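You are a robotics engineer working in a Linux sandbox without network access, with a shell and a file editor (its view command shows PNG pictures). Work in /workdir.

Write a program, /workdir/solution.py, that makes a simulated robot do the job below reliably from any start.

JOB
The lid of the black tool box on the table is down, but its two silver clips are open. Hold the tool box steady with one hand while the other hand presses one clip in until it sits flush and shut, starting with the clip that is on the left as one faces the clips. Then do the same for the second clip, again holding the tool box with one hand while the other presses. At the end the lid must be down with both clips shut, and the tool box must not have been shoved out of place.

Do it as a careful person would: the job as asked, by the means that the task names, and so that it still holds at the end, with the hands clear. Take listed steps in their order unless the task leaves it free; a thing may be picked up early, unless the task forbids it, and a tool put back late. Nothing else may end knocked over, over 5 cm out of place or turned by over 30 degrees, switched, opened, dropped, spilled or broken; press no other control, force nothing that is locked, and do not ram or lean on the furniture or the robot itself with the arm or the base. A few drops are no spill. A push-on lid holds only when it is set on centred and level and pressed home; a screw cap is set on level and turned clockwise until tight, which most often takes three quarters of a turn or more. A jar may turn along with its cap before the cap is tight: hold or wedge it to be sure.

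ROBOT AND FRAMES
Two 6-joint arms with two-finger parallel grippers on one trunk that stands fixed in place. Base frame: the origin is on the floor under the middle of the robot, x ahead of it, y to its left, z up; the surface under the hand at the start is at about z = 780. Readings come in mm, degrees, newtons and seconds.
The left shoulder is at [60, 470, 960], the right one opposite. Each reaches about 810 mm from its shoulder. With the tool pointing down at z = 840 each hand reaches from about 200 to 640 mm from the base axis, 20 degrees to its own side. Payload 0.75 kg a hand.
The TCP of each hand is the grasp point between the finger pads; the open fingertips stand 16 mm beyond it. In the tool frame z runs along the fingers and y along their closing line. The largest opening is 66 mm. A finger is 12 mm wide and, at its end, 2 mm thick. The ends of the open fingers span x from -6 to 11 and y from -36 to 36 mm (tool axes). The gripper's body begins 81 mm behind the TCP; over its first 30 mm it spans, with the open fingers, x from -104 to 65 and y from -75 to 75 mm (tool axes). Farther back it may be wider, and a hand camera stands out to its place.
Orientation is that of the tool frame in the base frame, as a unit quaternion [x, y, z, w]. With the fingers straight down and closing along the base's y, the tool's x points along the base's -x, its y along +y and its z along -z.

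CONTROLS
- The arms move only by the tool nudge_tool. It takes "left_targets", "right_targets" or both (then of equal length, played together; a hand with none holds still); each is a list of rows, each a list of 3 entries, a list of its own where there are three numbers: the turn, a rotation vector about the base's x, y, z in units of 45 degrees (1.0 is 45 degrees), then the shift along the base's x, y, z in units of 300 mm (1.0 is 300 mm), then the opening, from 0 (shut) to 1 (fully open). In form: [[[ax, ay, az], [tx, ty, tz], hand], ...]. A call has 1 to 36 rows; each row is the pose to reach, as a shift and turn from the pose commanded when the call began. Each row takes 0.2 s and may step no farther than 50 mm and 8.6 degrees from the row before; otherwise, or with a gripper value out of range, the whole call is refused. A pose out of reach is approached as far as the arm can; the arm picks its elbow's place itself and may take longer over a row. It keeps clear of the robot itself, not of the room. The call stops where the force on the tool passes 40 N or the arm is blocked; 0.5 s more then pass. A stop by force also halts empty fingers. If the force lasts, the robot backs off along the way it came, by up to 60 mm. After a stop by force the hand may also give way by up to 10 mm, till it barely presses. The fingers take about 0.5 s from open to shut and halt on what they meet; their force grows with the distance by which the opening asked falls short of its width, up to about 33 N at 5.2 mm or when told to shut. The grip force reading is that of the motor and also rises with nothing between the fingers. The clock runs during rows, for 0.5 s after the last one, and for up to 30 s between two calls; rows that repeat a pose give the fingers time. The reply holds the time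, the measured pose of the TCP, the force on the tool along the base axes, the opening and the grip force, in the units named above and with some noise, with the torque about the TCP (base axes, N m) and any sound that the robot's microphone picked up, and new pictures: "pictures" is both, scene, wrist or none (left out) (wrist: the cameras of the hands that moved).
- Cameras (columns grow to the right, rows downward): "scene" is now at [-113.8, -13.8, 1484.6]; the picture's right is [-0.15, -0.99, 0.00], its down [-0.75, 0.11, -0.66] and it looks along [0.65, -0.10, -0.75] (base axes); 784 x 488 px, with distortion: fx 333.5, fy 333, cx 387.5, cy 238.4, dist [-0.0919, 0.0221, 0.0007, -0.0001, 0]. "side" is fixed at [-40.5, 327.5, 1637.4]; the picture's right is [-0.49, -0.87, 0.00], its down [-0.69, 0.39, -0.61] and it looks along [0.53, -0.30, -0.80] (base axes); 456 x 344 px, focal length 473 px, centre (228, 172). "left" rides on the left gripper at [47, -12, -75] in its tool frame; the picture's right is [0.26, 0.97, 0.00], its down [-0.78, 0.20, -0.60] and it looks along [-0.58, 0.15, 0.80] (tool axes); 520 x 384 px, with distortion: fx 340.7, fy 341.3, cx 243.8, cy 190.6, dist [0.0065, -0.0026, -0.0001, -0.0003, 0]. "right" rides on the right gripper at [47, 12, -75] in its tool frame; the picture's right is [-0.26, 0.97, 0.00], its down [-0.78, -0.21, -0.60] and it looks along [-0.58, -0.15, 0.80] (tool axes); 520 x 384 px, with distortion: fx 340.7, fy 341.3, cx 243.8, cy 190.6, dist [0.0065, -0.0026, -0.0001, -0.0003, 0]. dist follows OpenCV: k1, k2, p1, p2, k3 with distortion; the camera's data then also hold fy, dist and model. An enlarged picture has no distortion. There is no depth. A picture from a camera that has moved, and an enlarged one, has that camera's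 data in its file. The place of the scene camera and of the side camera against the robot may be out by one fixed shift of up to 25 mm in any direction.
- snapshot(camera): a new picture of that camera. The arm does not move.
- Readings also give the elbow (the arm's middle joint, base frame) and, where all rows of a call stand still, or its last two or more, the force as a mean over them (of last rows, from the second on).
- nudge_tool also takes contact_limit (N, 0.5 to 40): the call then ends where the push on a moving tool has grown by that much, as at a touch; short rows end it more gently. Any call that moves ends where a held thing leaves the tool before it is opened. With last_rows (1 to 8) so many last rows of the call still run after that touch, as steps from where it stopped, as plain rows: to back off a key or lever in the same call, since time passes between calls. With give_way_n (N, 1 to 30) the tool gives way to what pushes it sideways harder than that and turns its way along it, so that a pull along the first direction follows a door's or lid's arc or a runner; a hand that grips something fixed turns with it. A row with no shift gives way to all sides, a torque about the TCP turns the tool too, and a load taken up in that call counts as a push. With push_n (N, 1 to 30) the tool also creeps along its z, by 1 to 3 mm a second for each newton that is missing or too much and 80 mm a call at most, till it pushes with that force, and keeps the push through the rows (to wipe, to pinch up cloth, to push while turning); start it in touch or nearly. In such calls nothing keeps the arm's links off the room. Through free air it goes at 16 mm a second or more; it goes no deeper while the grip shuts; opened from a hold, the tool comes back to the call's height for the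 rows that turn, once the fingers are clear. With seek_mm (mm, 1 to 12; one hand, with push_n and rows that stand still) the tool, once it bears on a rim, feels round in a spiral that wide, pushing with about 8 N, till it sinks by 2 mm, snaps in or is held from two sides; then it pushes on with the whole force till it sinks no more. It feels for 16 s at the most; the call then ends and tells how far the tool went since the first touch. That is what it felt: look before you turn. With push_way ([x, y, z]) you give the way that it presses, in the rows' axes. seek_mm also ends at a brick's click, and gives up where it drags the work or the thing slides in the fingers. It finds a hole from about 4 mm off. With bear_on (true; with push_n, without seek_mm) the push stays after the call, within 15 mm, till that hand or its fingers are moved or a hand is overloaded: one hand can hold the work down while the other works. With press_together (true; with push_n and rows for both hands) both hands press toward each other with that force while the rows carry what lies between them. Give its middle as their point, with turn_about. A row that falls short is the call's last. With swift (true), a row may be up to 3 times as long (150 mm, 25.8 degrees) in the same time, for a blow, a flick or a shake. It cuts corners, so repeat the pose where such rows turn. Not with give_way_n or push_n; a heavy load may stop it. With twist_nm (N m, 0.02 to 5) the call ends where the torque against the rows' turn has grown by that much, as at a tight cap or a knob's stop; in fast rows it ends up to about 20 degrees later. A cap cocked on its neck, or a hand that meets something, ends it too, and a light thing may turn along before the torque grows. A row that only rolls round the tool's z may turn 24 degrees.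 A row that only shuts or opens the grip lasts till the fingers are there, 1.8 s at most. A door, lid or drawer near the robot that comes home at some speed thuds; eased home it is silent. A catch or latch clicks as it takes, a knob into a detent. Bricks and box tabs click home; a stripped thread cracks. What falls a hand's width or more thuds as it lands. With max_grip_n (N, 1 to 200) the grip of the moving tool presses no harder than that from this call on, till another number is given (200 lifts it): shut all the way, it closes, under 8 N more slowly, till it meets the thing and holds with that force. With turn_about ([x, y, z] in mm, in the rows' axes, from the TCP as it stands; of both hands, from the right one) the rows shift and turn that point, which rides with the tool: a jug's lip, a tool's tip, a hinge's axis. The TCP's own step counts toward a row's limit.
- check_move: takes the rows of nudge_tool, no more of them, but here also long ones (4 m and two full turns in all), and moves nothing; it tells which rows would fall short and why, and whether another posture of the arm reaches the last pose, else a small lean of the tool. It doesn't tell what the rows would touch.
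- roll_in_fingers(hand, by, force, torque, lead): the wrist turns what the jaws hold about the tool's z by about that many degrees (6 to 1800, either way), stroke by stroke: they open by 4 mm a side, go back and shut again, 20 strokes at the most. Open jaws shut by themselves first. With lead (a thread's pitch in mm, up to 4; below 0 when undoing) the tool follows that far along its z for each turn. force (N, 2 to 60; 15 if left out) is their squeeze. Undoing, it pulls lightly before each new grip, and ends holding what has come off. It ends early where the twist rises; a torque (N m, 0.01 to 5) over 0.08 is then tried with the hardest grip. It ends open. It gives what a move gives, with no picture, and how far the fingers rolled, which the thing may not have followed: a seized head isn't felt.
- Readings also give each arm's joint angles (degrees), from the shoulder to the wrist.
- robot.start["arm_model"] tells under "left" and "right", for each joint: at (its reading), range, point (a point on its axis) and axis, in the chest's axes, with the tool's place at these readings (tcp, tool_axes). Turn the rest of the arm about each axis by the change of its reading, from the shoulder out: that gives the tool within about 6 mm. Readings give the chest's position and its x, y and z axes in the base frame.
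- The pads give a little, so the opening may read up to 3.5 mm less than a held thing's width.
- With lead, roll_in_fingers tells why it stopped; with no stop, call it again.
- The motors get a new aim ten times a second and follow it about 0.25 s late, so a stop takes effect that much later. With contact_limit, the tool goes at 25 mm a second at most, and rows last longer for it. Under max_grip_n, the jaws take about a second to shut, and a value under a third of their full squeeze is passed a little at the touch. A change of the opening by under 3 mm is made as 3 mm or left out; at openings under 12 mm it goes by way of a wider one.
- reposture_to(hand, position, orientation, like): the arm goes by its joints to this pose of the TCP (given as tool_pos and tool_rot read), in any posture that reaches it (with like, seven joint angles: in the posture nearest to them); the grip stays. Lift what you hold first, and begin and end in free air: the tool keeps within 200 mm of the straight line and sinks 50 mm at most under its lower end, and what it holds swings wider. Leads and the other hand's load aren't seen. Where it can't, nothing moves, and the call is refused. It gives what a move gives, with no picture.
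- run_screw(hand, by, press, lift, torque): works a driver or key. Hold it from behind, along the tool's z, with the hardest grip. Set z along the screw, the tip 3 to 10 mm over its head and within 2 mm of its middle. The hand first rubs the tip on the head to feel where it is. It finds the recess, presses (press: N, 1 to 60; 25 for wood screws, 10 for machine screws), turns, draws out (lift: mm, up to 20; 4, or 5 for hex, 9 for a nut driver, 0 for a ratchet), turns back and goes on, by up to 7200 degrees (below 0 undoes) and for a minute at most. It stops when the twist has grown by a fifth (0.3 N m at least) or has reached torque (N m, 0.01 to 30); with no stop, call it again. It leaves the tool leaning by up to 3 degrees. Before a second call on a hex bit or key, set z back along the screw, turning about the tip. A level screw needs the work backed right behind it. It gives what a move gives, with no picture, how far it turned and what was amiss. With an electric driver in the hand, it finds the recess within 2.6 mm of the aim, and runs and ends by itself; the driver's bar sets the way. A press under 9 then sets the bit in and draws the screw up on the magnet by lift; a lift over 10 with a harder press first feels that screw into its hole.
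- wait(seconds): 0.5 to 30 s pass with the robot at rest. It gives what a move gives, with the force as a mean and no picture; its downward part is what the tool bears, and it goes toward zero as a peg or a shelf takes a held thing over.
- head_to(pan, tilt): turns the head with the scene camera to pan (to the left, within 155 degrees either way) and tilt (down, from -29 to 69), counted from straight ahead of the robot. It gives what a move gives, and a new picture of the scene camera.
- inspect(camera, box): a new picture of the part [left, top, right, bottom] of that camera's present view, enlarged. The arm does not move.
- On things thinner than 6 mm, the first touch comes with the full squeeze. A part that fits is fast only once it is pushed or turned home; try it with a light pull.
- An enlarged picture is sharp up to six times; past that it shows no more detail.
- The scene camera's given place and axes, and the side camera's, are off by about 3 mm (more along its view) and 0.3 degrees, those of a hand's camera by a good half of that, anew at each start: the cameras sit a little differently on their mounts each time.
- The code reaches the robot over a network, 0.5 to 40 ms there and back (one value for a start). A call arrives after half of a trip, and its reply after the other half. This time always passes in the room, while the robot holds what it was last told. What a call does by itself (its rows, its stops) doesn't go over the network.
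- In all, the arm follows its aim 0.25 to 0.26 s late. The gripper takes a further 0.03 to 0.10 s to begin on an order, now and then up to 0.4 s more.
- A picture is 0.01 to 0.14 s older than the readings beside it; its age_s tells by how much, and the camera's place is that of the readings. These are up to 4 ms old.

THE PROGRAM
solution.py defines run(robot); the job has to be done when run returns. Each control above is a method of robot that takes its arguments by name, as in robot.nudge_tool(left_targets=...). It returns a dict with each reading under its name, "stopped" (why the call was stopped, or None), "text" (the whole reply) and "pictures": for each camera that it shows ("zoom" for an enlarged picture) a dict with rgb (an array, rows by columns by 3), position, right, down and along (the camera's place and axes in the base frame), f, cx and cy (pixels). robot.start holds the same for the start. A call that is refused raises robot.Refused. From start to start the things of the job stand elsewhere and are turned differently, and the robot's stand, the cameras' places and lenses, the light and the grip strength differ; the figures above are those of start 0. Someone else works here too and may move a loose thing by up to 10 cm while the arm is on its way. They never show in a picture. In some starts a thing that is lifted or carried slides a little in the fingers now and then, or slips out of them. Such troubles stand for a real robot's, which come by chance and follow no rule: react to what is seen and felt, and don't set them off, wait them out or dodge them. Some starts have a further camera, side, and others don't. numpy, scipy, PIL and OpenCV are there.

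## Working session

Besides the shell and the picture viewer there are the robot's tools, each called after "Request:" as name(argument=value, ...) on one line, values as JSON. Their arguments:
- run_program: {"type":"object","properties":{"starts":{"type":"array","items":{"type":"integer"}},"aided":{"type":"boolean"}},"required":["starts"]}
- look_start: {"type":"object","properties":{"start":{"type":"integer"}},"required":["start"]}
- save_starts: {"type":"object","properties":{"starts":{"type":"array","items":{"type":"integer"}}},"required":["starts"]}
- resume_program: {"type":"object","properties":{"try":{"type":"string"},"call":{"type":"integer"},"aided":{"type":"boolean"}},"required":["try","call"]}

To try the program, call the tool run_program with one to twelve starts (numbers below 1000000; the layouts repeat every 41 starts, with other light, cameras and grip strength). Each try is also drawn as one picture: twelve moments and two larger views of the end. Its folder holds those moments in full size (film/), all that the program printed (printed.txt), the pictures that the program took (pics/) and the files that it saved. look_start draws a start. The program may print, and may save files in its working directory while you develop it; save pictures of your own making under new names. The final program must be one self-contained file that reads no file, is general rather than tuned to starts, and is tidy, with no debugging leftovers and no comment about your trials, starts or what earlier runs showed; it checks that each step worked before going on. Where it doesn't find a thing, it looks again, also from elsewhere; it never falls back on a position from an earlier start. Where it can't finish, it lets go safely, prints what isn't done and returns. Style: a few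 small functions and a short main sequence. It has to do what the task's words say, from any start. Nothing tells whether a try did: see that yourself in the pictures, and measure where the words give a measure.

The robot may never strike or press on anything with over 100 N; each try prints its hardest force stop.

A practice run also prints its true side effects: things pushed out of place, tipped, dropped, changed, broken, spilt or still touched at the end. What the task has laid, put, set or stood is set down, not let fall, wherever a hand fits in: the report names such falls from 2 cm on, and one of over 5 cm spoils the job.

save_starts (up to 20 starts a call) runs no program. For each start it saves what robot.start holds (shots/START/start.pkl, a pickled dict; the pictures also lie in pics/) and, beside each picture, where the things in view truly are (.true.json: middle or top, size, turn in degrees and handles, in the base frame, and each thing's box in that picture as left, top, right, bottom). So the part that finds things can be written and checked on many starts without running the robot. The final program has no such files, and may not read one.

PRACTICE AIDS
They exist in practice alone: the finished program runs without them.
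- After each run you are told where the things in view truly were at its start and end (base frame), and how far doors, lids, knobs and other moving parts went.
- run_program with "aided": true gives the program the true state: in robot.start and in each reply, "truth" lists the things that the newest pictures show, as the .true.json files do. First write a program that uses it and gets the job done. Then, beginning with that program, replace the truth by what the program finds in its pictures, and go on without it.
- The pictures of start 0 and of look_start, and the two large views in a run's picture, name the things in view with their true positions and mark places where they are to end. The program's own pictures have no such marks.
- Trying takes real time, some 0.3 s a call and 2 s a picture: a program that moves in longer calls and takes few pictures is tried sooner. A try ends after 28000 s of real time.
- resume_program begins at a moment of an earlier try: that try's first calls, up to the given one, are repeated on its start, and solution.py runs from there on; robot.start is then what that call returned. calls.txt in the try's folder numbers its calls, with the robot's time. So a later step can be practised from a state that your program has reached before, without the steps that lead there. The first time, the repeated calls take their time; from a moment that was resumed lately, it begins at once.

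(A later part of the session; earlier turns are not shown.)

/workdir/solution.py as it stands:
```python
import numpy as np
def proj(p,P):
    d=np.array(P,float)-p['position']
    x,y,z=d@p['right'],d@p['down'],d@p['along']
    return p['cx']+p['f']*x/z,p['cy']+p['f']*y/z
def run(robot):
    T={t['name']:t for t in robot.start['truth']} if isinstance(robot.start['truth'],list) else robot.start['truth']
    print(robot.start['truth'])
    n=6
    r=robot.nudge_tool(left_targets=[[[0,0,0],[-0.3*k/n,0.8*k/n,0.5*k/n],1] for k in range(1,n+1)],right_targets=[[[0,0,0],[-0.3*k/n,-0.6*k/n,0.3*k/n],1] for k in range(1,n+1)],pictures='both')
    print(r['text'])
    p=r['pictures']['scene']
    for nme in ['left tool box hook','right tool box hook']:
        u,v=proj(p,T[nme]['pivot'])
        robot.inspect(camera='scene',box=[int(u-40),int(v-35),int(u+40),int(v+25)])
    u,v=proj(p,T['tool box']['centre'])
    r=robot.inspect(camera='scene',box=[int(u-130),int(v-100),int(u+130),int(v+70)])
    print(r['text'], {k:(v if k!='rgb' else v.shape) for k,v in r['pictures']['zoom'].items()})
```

View /workdir/runs/003_start19/film.png

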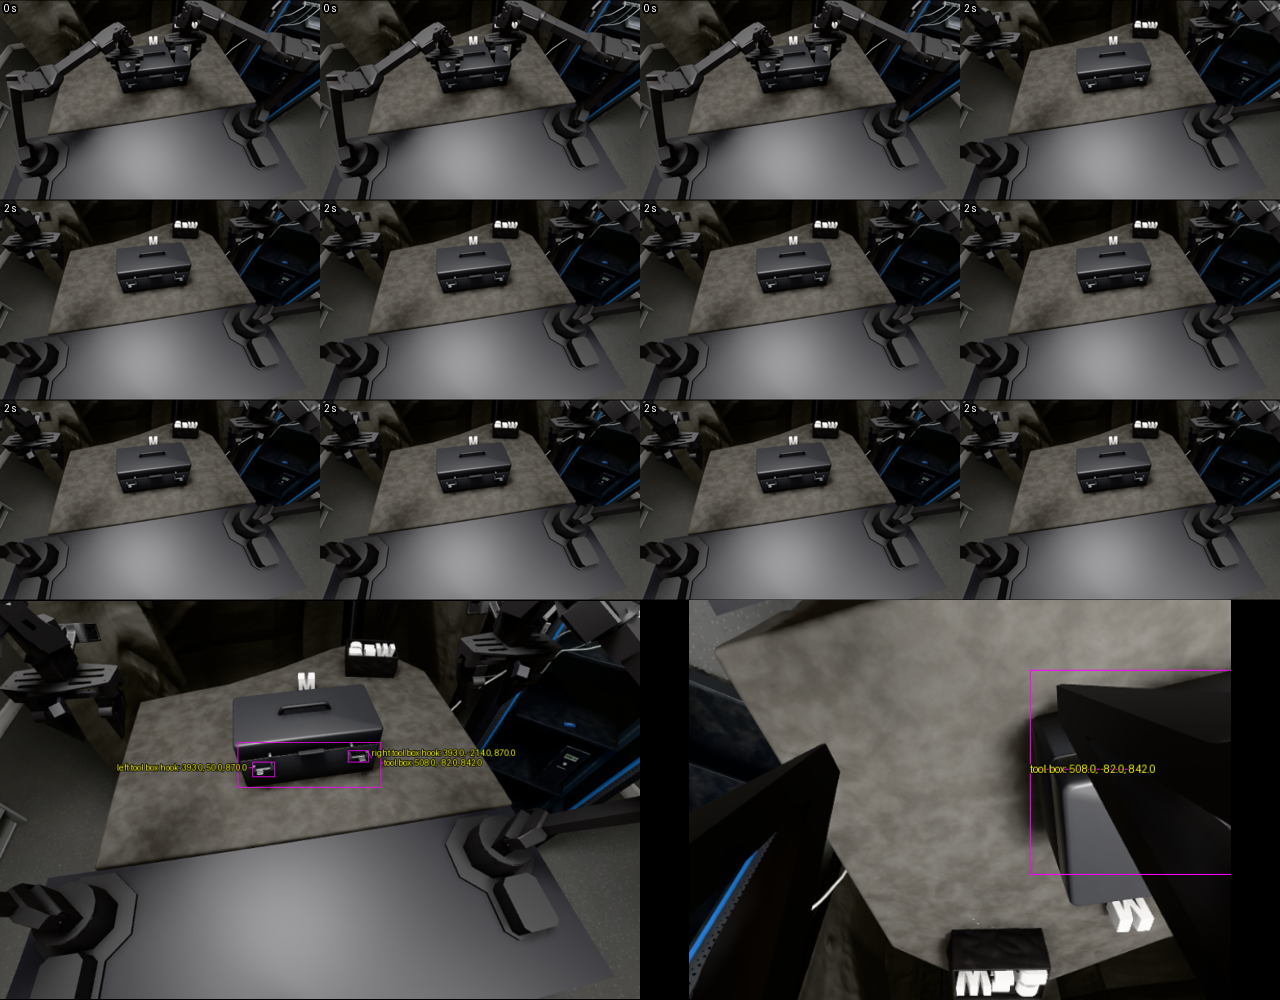

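View /workdir/runs/003_start19/pics/002_zoom.png

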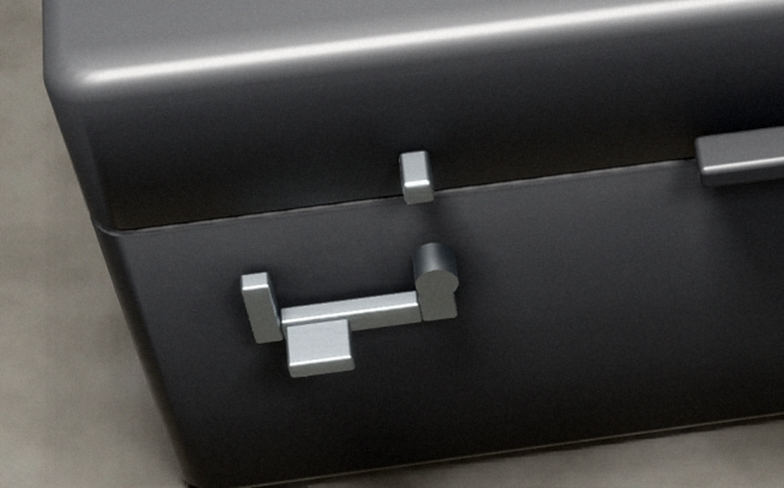

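View /workdir/runs/003_start19/pics/004_zoom.png

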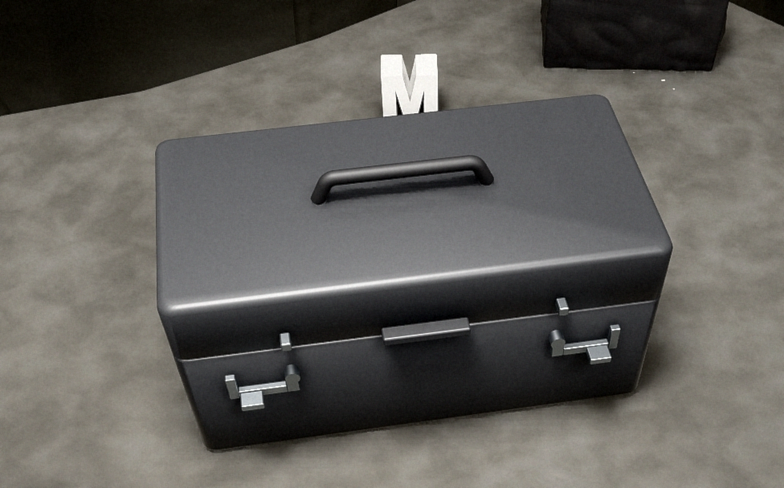

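```bash
mkdir -p /workdir/dev; cd /workdir/dev; cat > lib0.py <<'E'
import numpy as np, pickle, json
from scipy.spatial.transform import Rotation as Rot, Slerp
np.set_printoptions(precision=2,suppress=True,linewidth=160)
def unit(v):
    v=np.array(v,float); return v/np.linalg.norm(v)
def proj(p,P):
    d=np.array(P,float)-p['position']
    x,y,z=d@p['right'],d@p['down'],d@p['along']
    x,y=x/z,y/z
    if 'dist' in p:
        k1,k2,p1,p2,k3=p['dist']; r2=x*x+y*y; s=1+k1*r2+k2*r2*r2+k3*r2**3
        x,y=x*s+2*p1*x*y+p2*(r2+2*x*x),y*s+p1*(r2+2*y*y)+2*p2*x*y
    return np.stack([p['cx']+p['f']*x,p['cy']+p.get('fy',p['f'])*y],-1)
def frame(z,x):
    z=unit(z); x=np.array(x,float); x=unit(x-z*(x@z)); return np.c_[x,np.cross(z,x),z]
class Bot:
    def __init__(s,robot):
        s.r=robot; s.last=robot.start; s.log=[]
        s.cmd={h:s.pose(h) for h in('left','right')}
        s.grip={'left':1,'right':1}
    def pose(s,h):
        return np.array(s.last[h+'_tool_pos'],float),Rot.from_quat(s.last[h+'_tool_rot']).as_matrix()
    def rec(s,r):
        s.last=r; s.log.append(dict({k:v for k,v in r.items() if k!='pictures'},cmd=dict(s.cmd)))
        return r
    def go(s,tg,step=35,turn=7,hold=0,**kw):
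        n=1
        for h,(p,R,g) in tg.items():
            n=max(n,int(np.ceil(np.linalg.norm(p-s.cmd[h][0])/step)),int(np.ceil(np.degrees(Rot.from_matrix(R@s.cmd[h][1].T).magnitude())/turn)))
        a={}
        for h,(p,R,g) in tg.items():
            w=np.degrees(Rot.from_matrix(R@s.cmd[h][1].T).as_rotvec())/45; d=(p-s.cmd[h][0])/300
            a[h+'_targets']=[[(w*min(k/n,1)).tolist(),(d*min(k/n,1)).tolist(),g] for k in range(1,n+1+hold)]
            s.cmd[h]=(np.array(p,float),R); s.grip[h]=g
        r=s.rec(s.r.nudge_tool(**a,**kw))
        if r['stopped']: print('STOP',r['stopped'])
        return r
    def zoom(s,cam,pic,P,w,h=None):
        u,v=proj(pic,P); h=h or w*pic['rgb'].shape[0]/pic['rgb'].shape[1]
        H,W=pic['rgb'].shape[:2]
        u=np.clip(u,w,W-w); v=np.clip(v,h,H-h)
        return s.r.inspect(camera=cam,box=[int(u-w),int(v-h),int(u+w),int(v+h)])['pictures']['zoom']
    def save(s): pickle.dump(s.log,open('log.pkl','wb'))
DOWN=frame([0,0,-1],[-1,0,0])
E
cat > e1.py <<'E'
def run(robot):
    b=Bot(robot)
    b.go({'left':(np.array([260,290,1170.]),DOWN,1),'right':(np.array([220,-400,1180.]),DOWN,1)})
    r=robot.head_to(pan=0,tilt=55); pic=r['pictures']['scene']; C=pic['position']
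    P=np.array([170,-20,1130.])
    M=P+np.array([0,50,0])
    los=unit(M-C); z=np.array([0,-1,0.]); z=unit(z-los*(z@los))
    R0=frame(z,-los)
    R0=frame(z,los)
    for k,(roll,g) in enumerate([(0,1),(0,0),(90,0),(180,0),(90,1),(0,1),(-90,0)]):
        R=R0@Rot.from_euler('z',roll,degrees=True).as_matrix()
        r=b.go({'left':(P,R,g)},hold=3,pictures='wrist')
        print(roll,g,r['left_tool_pos'],r['left_joint angles'],r['left_grip_width'],np.degrees(Rot.from_matrix(b.pose('left')[1]@R.T).as_rotvec()))
        b.zoom('scene',pic,P+np.array([0,70,0]),135)
    b.save()
E
cat lib0.py e1.py > ../solution.py
```

```text
(no output)
```

Request:
run_program(starts=[19], aided=true)

```text
start 19: the program ran to its end; ended at 29 s after 16 calls; force stops 0; side effects: none; picture: runs/004_start19/film.png
truly, at the start (base frame, mm): tool box middle [508.0, -82.0, 842.0], turned -90.0 degrees; left tool box hook middle [393.0, 50.0, 870.0], turned to 90.0 degrees (shut 0.0, open 90.0); right tool box hook middle [393.0, -214.0, 870.0], turned to 90.0 degrees (shut 0.0, open 90.0); tool box lid middle [503.0, -82.0, 946.0], turned to -0.0 degrees (shut 0.0, open 105.0)
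truly, at the end (base frame, mm): tool box middle [508.0, -82.0, 842.0], turned -90.0 degrees; left tool box hook middle [393.0, 50.0, 870.0], turned to 90.0 degrees (shut 0.0, open 90.0); right tool box hook middle [393.0, -214.0, 870.0], turned to 90.0 degrees (shut 0.0, open 90.0); tool box lid middle [503.0, -82.0, 946.0], turned to -0.0 degrees (shut 0.0, open 105.0)
truly, parts that move: left tool box hook turns from 0 (shut) to 90 (open) degrees: 90 at the start, 90 to 90 on the way, 90 at the end; right tool box hook turns from 0 (shut) to 90 (open) degrees: 90 at the start, 90 to 90 on the way, 90 at the end; tool box lid turns from 0 (shut) to 105 (open) degrees: -0 at the start, -0 to -0 on the way, -0 at the end
0 1 [167.7, -17.9, 1131.8] [70.4, -5.5, 0.0, 118.6, -46.1, -25.7, 1.8] 66.0 [ 1.44  0.45 -1.15]
0 0 [167.9, -17.7, 1132.5] [70.1, -5.5, 0.0, 118.5, -47.0, -26.3, 2.6] 0.0 [ 1.27  0.39 -1.52]
90 0 [170.5, -20.0, 1130.7] [70.7, -5.4, 0.0, 117.7, -46.7, -23.2, -87.3] 0.0 [2.74 0.48 0.06]
180 0 [171.5, -21.0, 1135.3] [71.3, -5.4, 0.0, 117.8, -40.9, -23.5, -172.5] 0.0 [ 0.77 10.41  1.75]
90 1 [170.5, -19.7, 1131.9] [70.4, -5.4, 0.0, 117.7, -47.3, -24.0, -79.9] 66.0 [2.07 7.31 0.05]
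0 1 [171.9, -20.1, 1138.2] [70.0, -5.2, 0.0, 117.6, -45.3, -26.1, 7.8] 66.0 [-0.01  6.78 -0.37]
-90 0 [171.7, -20.2, 1137.3] [70.7, -5.2, 0.0, 118.3, -40.3, -26.1, 93.4] 0.0 [-0.71  6.93  0.57]
```

```bash
cd /workdir; ls runs/004_start19 runs/004_start19/pics | head -60; cat > dev/mont.py <<'E'
import sys
from PIL import Image
import numpy as np
def mont(files,out,cols=2,scale=1.0,gamma=1.0):
    ims=[Image.open(f).convert('RGB') if isinstance(f,str) else Image.fromarray(f) for f in files]
    w=int(max(i.width for i in ims)*scale); h=int(max(i.height for i in ims)*scale)
    W=Image.new('RGB',(cols*w,h*((len(ims)+cols-1)//cols)))
    for k,i in enumerate(ims):
        if gamma!=1: i=Image.fromarray((255*(np.asarray(i)/255.)**gamma).astype('uint8'))
        W.paste(i.resize((int(i.width*scale),int(i.height*scale)),Image.LANCZOS),((k%cols)*w,(k//cols)*h))
    W.save(out)
if __name__=='__main__':
    mont(sys.argv[5:],sys.argv[1],int(sys.argv[2]),float(sys.argv[3]),float(sys.argv[4]))
E
python3 dev/mont.py pics/m.png 2 1 0.7 $(ls runs/004_start19/pics/*zoom.png | head -4)
```

```text
runs/004_start19:
calls.txt
film
film.png
log.pkl
pics
printed.txt
solution.py

runs/004_start19/pics:
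000_left.json
000_left.png
000_right.json
000_right.png
000_scene.json
000_scene.png
000_side.json
000_side.png
002_scene.json
002_scene.png
003_left.json
003_left.png
005_zoom.json
005_zoom.png
006_left.json
006_left.png
007_zoom.json
007_zoom.png
008_left.json
008_left.png
010_zoom.json
010_zoom.png
011_left.json
011_left.png
012_zoom.json
012_zoom.png
013_left.json
013_left.png
015_zoom.json
015_zoom.png
016_left.json
016_left.png
017_zoom.json
017_zoom.png
018_left.json
018_left.png
020_zoom.json
020_zoom.png
```

View /workdir/pics/m.png

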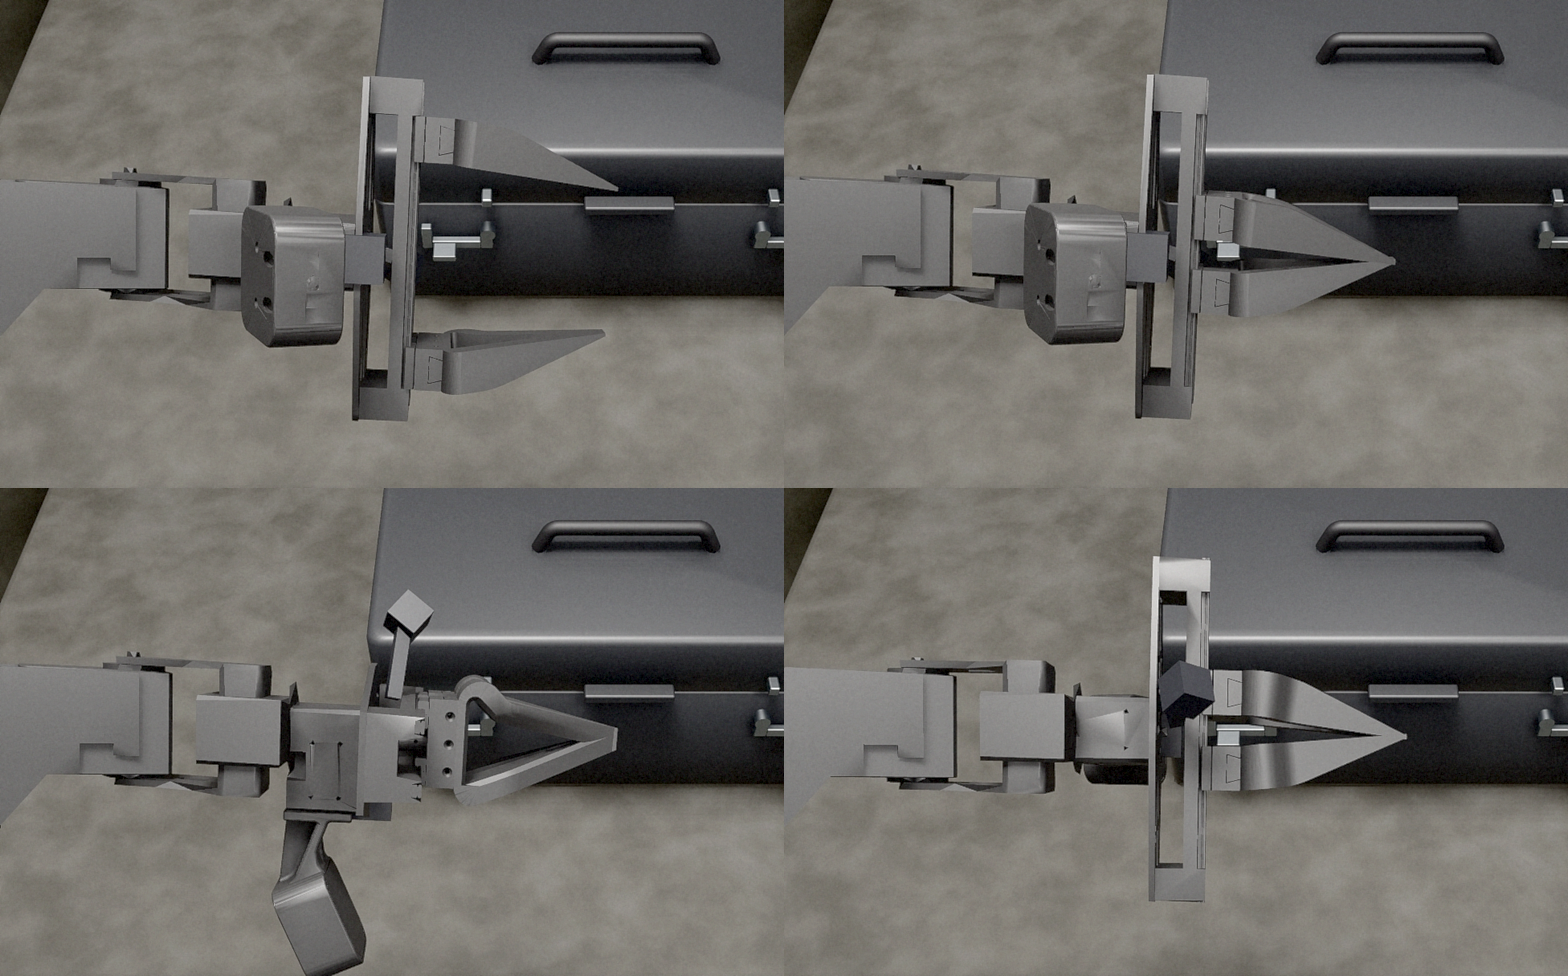

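View /workdir/pics/all1.png

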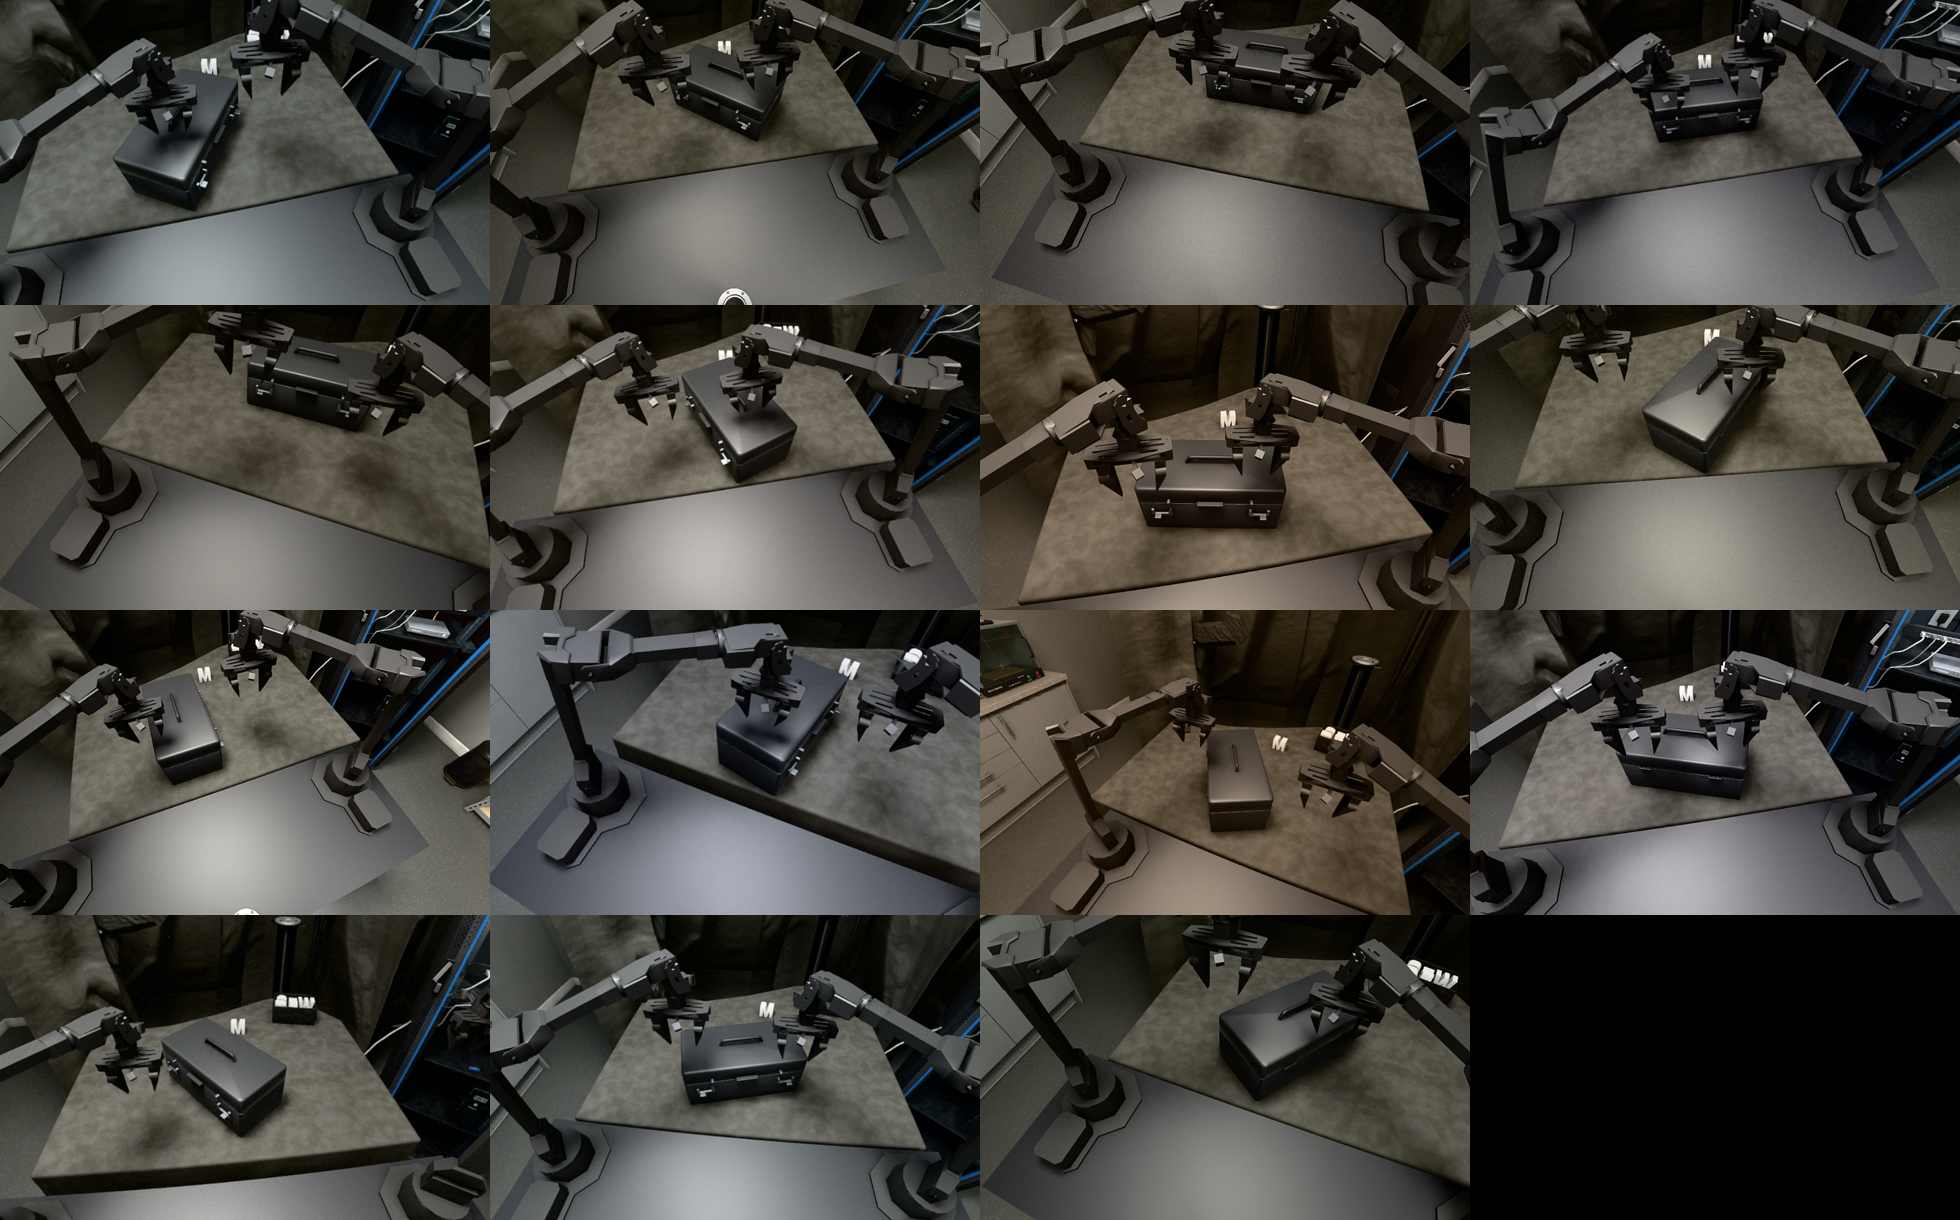

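```bash
cd /workdir/dev; cat > kin.py <<'E'
import numpy as np
from scipy.spatial.transform import Rotation as Rot
L1,L2,L3,BEND=305.9,300.0,199.7,11.31
SH={'left':np.array([60,470,960.]),'right':np.array([60,-470,960.])}
SG={'left':-1,'right':1}
def rz(a): return Rot.from_euler('z',a,degrees=True).as_matrix()
def ry(a): return Rot.from_euler('y',a,degrees=True).as_matrix()
def fk(h,q):
    q=[q[i] for i in (0,1,3,4,5,6)] if len(q)==7 else q
    s=SG[h]; A=rz(s*q[0]); e=SH[h]+L1*(A@ry(q[1]+BEND))[:,2]
    B=A@ry(q[1]+q[2]); w=e+L2*B[:,2]
    R=B@rz(s*q[3])@ry(q[4])@rz(s*q[5])
    return w+L3*R[:,2],R,e,w
if __name__=='__main__':
    import pickle
    np.set_printoptions(precision=2,suppress=True)
    for r in pickle.load(open('../runs/004_start19/log.pkl','rb')):
        for h in SH:
            p,R,e,w=fk(h,r[h+'_joint angles'])
            print(h,p-r[h+'_tool_pos'],np.degrees(Rot.from_matrix(R@Rot.from_quat(r[h+'_tool_rot']).as_matrix().T).as_rotvec()),e-r[h+'_elbow'])
E
python3 kin.py | head -12
cat > e2.py <<'E'
def run(robot):
    b=Bot(robot)
    T={t['name']:t for t in robot.start['truth']}
    b.go({h:(np.r_[b.cmd[h][0][:2],max(b.cmd[h][0][2],1100)],DOWN,1) for h in('left','right')})
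    b.go({'left':(np.array([240,430,1170.]),DOWN,1),'right':(np.array([240,-430,1170.]),DOWN,1)})
    r=robot.head_to(pan=0,tilt=48); pic=r['pictures']['scene']; C=pic['position']
    out={'scene':pic,'truth':T}
    c=np.array(T['tool box']['centre'])+[0,0,40]
    w=pic['f']*330/np.linalg.norm(c-C)
    out['box']=b.zoom('scene',pic,c,w*1.15)
    for n in('left','right'):
        out[n]=b.zoom('scene',pic,np.array(T[n+' tool box hook']['centre'])+[0,0,20],62)
    pickle.dump(out,open('data.pkl','wb'))
E
cat lib0.py e2.py > ../solution.py
```

```text
left [ 0.48 -0.32  0.17] [-0.03 -0.08 -0.05] [-0.35  0.03 -0.1 ]
right [0.26 0.26 0.39] [ 0.1  -0.07  0.04] [0.28 0.25 0.02]
left [-0.1  -0.28 -0.54] [ 0.06 -0.12  0.06] [ 0.39 -0.07  0.23]
right [0.34 0.37 0.5 ] [0.06 0.02 0.17] [ 0.63  0.49 -0.14]
left [-0.09 -0.23  0.2 ] [-0.04 -0.05  0.03] [ 0.54 -0.02  0.23]
right [0.44 0.47 0.4 ] [0.06 0.02 0.17] [ 0.63  0.49 -0.14]
left [ 0.51 -0.22  0.01] [ 0.02 -0.09  0.07] [ 0.41 -0.63  0.17]
right [0.44 0.57 0.2 ] [0.06 0.02 0.17] [ 0.63  0.49 -0.14]
left [-0.22 -0.38  0.51] [-0.15 -0.1  -0.03] [0.1  0.17 0.27]
right [-0.03  0.37  0.31] [-0.06  0.02  0.18] [0.16 0.19 0.8 ]
left [ 0.57 -0.18  0.28] [-0.   -0.06  0.15] [ 0.57 -0.77  0.17]
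right [0.17 0.47 0.21] [-0.06  0.13  0.18] [0.16 0.19 0.8 ]
```

Request:
run_program(starts=[0,1,2,3,4,5,6,9,10,13,19,26], aided=true)

```text
start 0: the program ran to its end; ended at 5 s after 6 calls; force stops 0; side effects: none; picture: runs/005_start0/film.png
truly, at the start (base frame, mm): tool box middle [452.0, 33.0, 842.0], turned 170.0 degrees; left tool box hook middle [602.0, 125.0, 870.0], turned to 90.0 degrees (shut 0.0, open 90.0); right tool box hook middle [341.0, 169.0, 870.0], turned to 90.0 degrees (shut 0.0, open 90.0); tool box lid middle [453.0, 39.0, 946.0], turned to -0.0 degrees (shut 0.0, open 105.0)
truly, at the end (base frame, mm): tool box middle [452.0, 33.0, 842.0], turned 170.0 degrees; left tool box hook middle [602.0, 125.0, 870.0], turned to 90.0 degrees (shut 0.0, open 90.0); right tool box hook middle [341.0, 169.0, 870.0], turned to 90.0 degrees (shut 0.0, open 90.0)
truly, parts that move: left tool box hook turns from 0 (shut) to 90 (open) degrees: 90 at the start, 90 to 90 on the way, 90 at the end; right tool box hook turns from 0 (shut) to 90 (open) degrees: 90 at the start, 90 to 90 on the way, 90 at the end; tool box lid turns from 0 (shut) to 105 (open) degrees: -0 at the start, -0 to -0 on the way, -0 at the end

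start 1: the program ran to its end; ended at 5 s after 6 calls; force stops 0; side effects: none; picture: runs/005_start1/film.png
truly, at the start (base frame, mm): tool box middle [525.0, 36.0, 842.0], turned -55.0 degrees; left tool box hook middle [355.0, 78.0, 870.0], turned to 90.0 degrees (shut 0.0, open 90.0); right tool box hook middle [506.0, -138.0, 870.0], turned to 90.0 degrees (shut 0.0, open 90.0); tool box lid middle [521.0, 33.0, 946.0], turned to -0.0 degrees (shut 0.0, open 105.0)
truly, at the end (base frame, mm): tool box middle [525.0, 36.0, 842.0], turned -55.0 degrees; left tool box hook middle [355.0, 78.0, 870.0], turned to 90.0 degrees (shut 0.0, open 90.0); right tool box hook middle [506.0, -138.0, 870.0], turned to 90.0 degrees (shut 0.0, open 90.0)
truly, parts that move: left tool box hook turns from 0 (shut) to 90 (open) degrees: 90 at the start, 90 to 90 on the way, 90 at the end; right tool box hook turns from 0 (shut) to 90 (open) degrees: 90 at the start, 90 to 90 on the way, 90 at the end; tool box lid turns from 0 (shut) to 105 (open) degrees: -0 at the start, -0 to -0 on the way, -0 at the end

start 2: the program ran to its end; ended at 5 s after 6 calls; force stops 0; side effects: none; picture: runs/005_start2/film.png
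truly, at the start (base frame, mm): tool box middle [437.0, -31.0, 842.0], turned 177.0 degrees; left tool box hook middle [574.0, 77.0, 870.0], turned to 90.0 degrees (shut 0.0, open 90.0); right tool box hook middle [310.0, 89.0, 870.0], turned to 90.0 degrees (shut 0.0, open 90.0); tool box lid middle [437.0, -26.0, 946.0], turned to -0.0 degrees (shut 0.0, open 105.0)
truly, at the end (base frame, mm): tool box middle [437.0, -31.0, 842.0], turned 177.0 degrees; left tool box hook middle [574.0, 77.0, 870.0], turned to 90.0 degrees (shut 0.0, open 90.0); right tool box hook middle [310.0, 89.0, 870.0], turned to 90.0 degrees (shut 0.0, open 90.0)
truly, parts that move: left tool box hook turns from 0 (shut) to 90 (open) degrees: 90 at the start, 90 to 90 on the way, 90 at the end; right tool box hook turns from 0 (shut) to 90 (open) degrees: 90 at the start, 90 to 90 on the way, 90 at the end; tool box lid turns from 0 (shut) to 105 (open) degrees: -0 at the start, -0 to -0 on the way, -0 at the end

start 3: the program ran to its end; ended at 5 s after 6 calls; force stops 0; side effects: none; picture: runs/005_start3/film.png
truly, at the start (base frame, mm): tool box middle [453.0, -44.0, 842.0], turned 106.0 degrees; left tool box hook middle [600.0, -139.0, 870.0], turned to 90.0 degrees (shut 0.0, open 90.0); right tool box hook middle [527.0, 115.0, 870.0], turned to 90.0 degrees (shut 0.0, open 90.0); tool box lid middle [458.0, -43.0, 946.0], turned to -0.0 degrees (shut 0.0, open 105.0)
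truly, at the end (base frame, mm): tool box middle [453.0, -44.0, 842.0], turned 106.0 degrees; left tool box hook middle [600.0, -139.0, 870.0], turned to 90.0 degrees (shut 0.0, open 90.0); right tool box hook middle [527.0, 115.0, 870.0], turned to 90.0 degrees (shut 0.0, open 90.0)
truly, parts that move: left tool box hook turns from 0 (shut) to 90 (open) degrees: 90 at the start, 90 to 90 on the way, 90 at the end; right tool box hook turns from 0 (shut) to 90 (open) degrees: 90 at the start, 90 to 90 on the way, 90 at the end; tool box lid turns from 0 (shut) to 105 (open) degrees: -0 at the start, -0 to -0 on the way, -0 at the end

start 4: the program ran to its end; ended at 5 s after 6 calls; force stops 0; side effects: none; picture: runs/005_start4/film.png
truly, at the start (base frame, mm): tool box middle [536.0, 84.0, 842.0], turned -115.0 degrees; left tool box hook middle [488.0, 252.0, 870.0], turned to 90.0 degrees (shut 0.0, open 90.0); right tool box hook middle [376.0, 13.0, 870.0], turned to 90.0 degrees (shut 0.0, open 90.0); tool box lid middle [531.0, 86.0, 946.0], turned to -0.0 degrees (shut 0.0, open 105.0)
truly, at the end (base frame, mm): tool box middle [536.0, 84.0, 842.0], turned -115.0 degrees; left tool box hook middle [488.0, 252.0, 870.0], turned to 90.0 degrees (shut 0.0, open 90.0); right tool box hook middle [376.0, 13.0, 870.0], turned to 90.0 degrees (shut 0.0, open 90.0)
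truly, parts that move: left tool box hook turns from 0 (shut) to 90 (open) degrees: 90 at the start, 90 to 90 on the way, 90 at the end; right tool box hook turns from 0 (shut) to 90 (open) degrees: 90 at the start, 90 to 90 on the way, 90 at the end; tool box lid turns from 0 (shut) to 105 (open) degrees: -0 at the start, -0 to -0 on the way, -0 at the end

start 5: the program ran to its end; ended at 5 s after 6 calls; force stops 0; side effects: none; picture: runs/005_start5/film.png
truly, at the start (base frame, mm): tool box middle [461.0, -73.0, 842.0], turned -176.0 degrees; left tool box hook middle [585.0, 51.0, 870.0], turned to 90.0 degrees (shut 0.0, open 90.0); right tool box hook middle [322.0, 34.0, 870.0], turned to 90.0 degrees (shut 0.0, open 90.0); tool box lid middle [461.0, -67.0, 946.0], turned to -0.0 degrees (shut 0.0, open 105.0)
truly, at the end (base frame, mm): tool box middle [461.0, -73.0, 842.0], turned -176.0 degrees; left tool box hook middle [585.0, 51.0, 870.0], turned to 90.0 degrees (shut 0.0, open 90.0); right tool box hook middle [322.0, 34.0, 870.0], turned to 90.0 degrees (shut 0.0, open 90.0)
truly, parts that move: left tool box hook turns from 0 (shut) to 90 (open) degrees: 90 at the start, 90 to 90 on the way, 90 at the end; right tool box hook turns from 0 (shut) to 90 (open) degrees: 90 at the start, 90 to 90 on the way, 90 at the end; tool box lid turns from 0 (shut) to 105 (open) degrees: -0 at the start, -0 to -0 on the way, -0 at the end

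start 6: the program ran to its end; ended at 5 s after 6 calls; force stops 0; side effects: none; picture: runs/005_start6/film.png
truly, at the start (base frame, mm): tool box middle [440.0, 1.0, 842.0], turned 18.0 degrees; left tool box hook middle [350.0, -149.0, 870.0], turned to 90.0 degrees (shut 0.0, open 90.0); right tool box hook middle [601.0, -67.0, 870.0], turned to 90.0 degrees (shut 0.0, open 90.0); tool box lid middle [442.0, -4.0, 946.0], turned to -0.0 degrees (shut 0.0, open 105.0)
truly, at the end (base frame, mm): tool box middle [440.0, 1.0, 842.0], turned 18.0 degrees; left tool box hook middle [350.0, -149.0, 870.0], turned to 90.0 degrees (shut 0.0, open 90.0); right tool box hook middle [601.0, -67.0, 870.0], turned to 90.0 degrees (shut 0.0, open 90.0); swing handle middle [596.0, -710.0, 1167.0], turned to 38.0 degrees (shut 0.0, open 50.0)
truly, parts that move: left tool box hook turns from 0 (shut) to 90 (open) degrees: 90 at the start, 90 to 90 on the way, 90 at the end; right tool box hook turns from 0 (shut) to 90 (open) degrees: 90 at the start, 90 to 90 on the way, 90 at the end; tool box lid turns from 0 (shut) to 105 (open) degrees: -0 at the start, -0 to -0 on the way, -0 at the end; swing handle turns from 0 (shut) to 50 (open) degrees: 38 at the start, 38 to 38 on the way, 38 at the end

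start 9: the program ran to its end; ended at 5 s after 6 calls; force stops 0; side effects: none; picture: runs/005_start9/film.png
truly, at the start (base frame, mm): tool box middle [493.0, -121.0, 842.0], turned 114.0 degrees; left tool box hook middle [651.0, -195.0, 870.0], turned to 90.0 degrees (shut 0.0, open 90.0); right tool box hook middle [545.0, 46.0, 870.0], turned to 90.0 degrees (shut 0.0, open 90.0); tool box lid middle [498.0, -118.0, 946.0], turned to -0.0 degrees (shut 0.0, open 105.0)
truly, at the end (base frame, mm): tool box middle [493.0, -121.0, 842.0], turned 114.0 degrees; left tool box hook middle [651.0, -195.0, 870.0], turned to 90.0 degrees (shut 0.0, open 90.0); right tool box hook middle [545.0, 46.0, 870.0], turned to 90.0 degrees (shut 0.0, open 90.0)
truly, parts that move: left tool box hook turns from 0 (shut) to 90 (open) degrees: 90 at the start, 90 to 90 on the way, 90 at the end; right tool box hook turns from 0 (shut) to 90 (open) degrees: 90 at the start, 90 to 90 on the way, 90 at the end; tool box lid turns from 0 (shut) to 105 (open) degrees: -0 at the start, -0 to -0 on the way, -0 at the end

start 10: the program ran to its end; ended at 6 s after 6 calls; force stops 0; side effects: none; picture: runs/005_start10/film.png
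truly, at the start (base frame, mm): tool box middle [447.0, 287.0, 842.0], turned 25.0 degrees; left tool box hook middle [377.0, 127.0, 870.0], turned to 90.0 degrees (shut 0.0, open 90.0); right tool box hook middle [615.0, 240.0, 870.0], turned to 90.0 degrees (shut 0.0, open 90.0); tool box lid middle [449.0, 282.0, 946.0], turned to -0.0 degrees (shut 0.0, open 105.0)
truly, at the end (base frame, mm): tool box middle [447.0, 287.0, 842.0], turned 25.0 degrees; left tool box hook middle [377.0, 127.0, 870.0], turned to 90.0 degrees (shut 0.0, open 90.0); right tool box hook middle [615.0, 240.0, 870.0], turned to 90.0 degrees (shut 0.0, open 90.0); tool box lid middle [449.0, 282.0, 946.0], turned to -0.0 degrees (shut 0.0, open 105.0); swing handle middle [646.0, -510.0, 1167.0], turned to 38.0 degrees (shut 0.0, open 50.0)
truly, parts that move: left tool box hook turns from 0 (shut) to 90 (open) degrees: 90 at the start, 90 to 90 on the way, 90 at the end; right tool box hook turns from 0 (shut) to 90 (open) degrees: 90 at the start, 90 to 90 on the way, 90 at the end; tool box lid turns from 0 (shut) to 105 (open) degrees: -0 at the start, -0 to -0 on the way, -0 at the end; swing handle turns from 0 (shut) to 50 (open) degrees: 38 at the start, 38 to 38 on the way, 38 at the end

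start 13: the program ran to its end; ended at 5 s after 6 calls; force stops 0; side effects: none; picture: runs/005_start13/film.png
truly, at the start (base frame, mm): tool box middle [498.0, -89.0, 842.0], turned -158.0 degrees; left tool box hook middle [578.0, 66.0, 870.0], turned to 90.0 degrees (shut 0.0, open 90.0); right tool box hook middle [333.0, -31.0, 870.0], turned to 90.0 degrees (shut 0.0, open 90.0); tool box lid middle [496.0, -84.0, 946.0], turned to -0.0 degrees (shut 0.0, open 105.0)
truly, at the end (base frame, mm): tool box middle [498.0, -89.0, 842.0], turned -158.0 degrees; left tool box hook middle [578.0, 66.0, 870.0], turned to 90.0 degrees (shut 0.0, open 90.0); right tool box hook middle [333.0, -31.0, 870.0], turned to 90.0 degrees (shut 0.0, open 90.0)
truly, parts that move: left tool box hook turns from 0 (shut) to 90 (open) degrees: 90 at the start, 90 to 90 on the way, 90 at the end; right tool box hook turns from 0 (shut) to 90 (open) degrees: 90 at the start, 90 to 90 on the way, 90 at the end; tool box lid turns from 0 (shut) to 105 (open) degrees: -0 at the start, -0 to -0 on the way, -0 at the end

start 19: the program ran to its end; ended at 6 s after 6 calls; force stops 0; side effects: none; picture: runs/005_start19/film.png
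truly, at the start (base frame, mm): tool box middle [508.0, -82.0, 842.0], turned -90.0 degrees; left tool box hook middle [393.0, 50.0, 870.0], turned to 90.0 degrees (shut 0.0, open 90.0); right tool box hook middle [393.0, -214.0, 870.0], turned to 90.0 degrees (shut 0.0, open 90.0); tool box lid middle [503.0, -82.0, 946.0], turned to -0.0 degrees (shut 0.0, open 105.0)
truly, at the end (base frame, mm): tool box middle [508.0, -82.0, 842.0], turned -90.0 degrees; left tool box hook middle [393.0, 50.0, 870.0], turned to 90.0 degrees (shut 0.0, open 90.0); right tool box hook middle [393.0, -214.0, 870.0], turned to 90.0 degrees (shut 0.0, open 90.0)
truly, parts that move: left tool box hook turns from 0 (shut) to 90 (open) degrees: 90 at the start, 90 to 90 on the way, 90 at the end; right tool box hook turns from 0 (shut) to 90 (open) degrees: 90 at the start, 90 to 90 on the way, 90 at the end; tool box lid turns from 0 (shut) to 105 (open) degrees: -0 at the start, -0 to -0 on the way, -0 at the end

start 26: the program ran to its end; ended at 5 s after 6 calls; force stops 0; side effects: none; picture: runs/005_start26/film.png
truly, at the start (base frame, mm): tool box middle [491.0, 233.0, 842.0], turned 26.0 degrees; left tool box hook middle [424.0, 71.0, 870.0], turned to 90.0 degrees (shut 0.0, open 90.0); right tool box hook middle [661.0, 188.0, 870.0], turned to 90.0 degrees (shut 0.0, open 90.0); tool box lid middle [494.0, 228.0, 946.0], turned to -0.0 degrees (shut 0.0, open 105.0)
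truly, at the end (base frame, mm): tool box middle [491.0, 233.0, 842.0], turned 26.0 degrees; left tool box hook middle [424.0, 71.0, 870.0], turned to 90.0 degrees (shut 0.0, open 90.0); right tool box hook middle [661.0, 188.0, 870.0], turned to 90.0 degrees (shut 0.0, open 90.0); swing handle middle [596.0, -560.0, 1167.0], turned to 38.0 degrees (shut 0.0, open 50.0); tool box lid middle [494.0, 228.0, 946.0], turned to -0.0 degrees (shut 0.0, open 105.0)
truly, parts that move: left tool box hook turns from 0 (shut) to 90 (open) degrees: 90 at the start, 90 to 90 on the way, 90 at the end; right tool box hook turns from 0 (shut) to 90 (open) degrees: 90 at the start, 90 to 90 on the way, 90 at the end; tool box lid turns from 0 (shut) to 105 (open) degrees: -0 at the start, -0 to -0 on the way, -0 at the end; swing handle turns from 0 (shut) to 50 (open) degrees: 38 at the start, 38 to 38 on the way, 38 at the end
```

```bash
cd /workdir; ls runs/005_start5/pics | grep zoom.png; python3 dev/mont.py pics/m.png 2 1 0.6 $(ls runs/005_start5/pics/*zoom.png | tail -1) $(ls runs/005_start13/pics/*zoom.png | tail -1) $(ls runs/005_start9/pics/*zoom.png | head -1) $(ls runs/005_start10/pics/*zoom.png | head -1)
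```

```text
004_zoom.png
005_zoom.png
006_zoom.png
```

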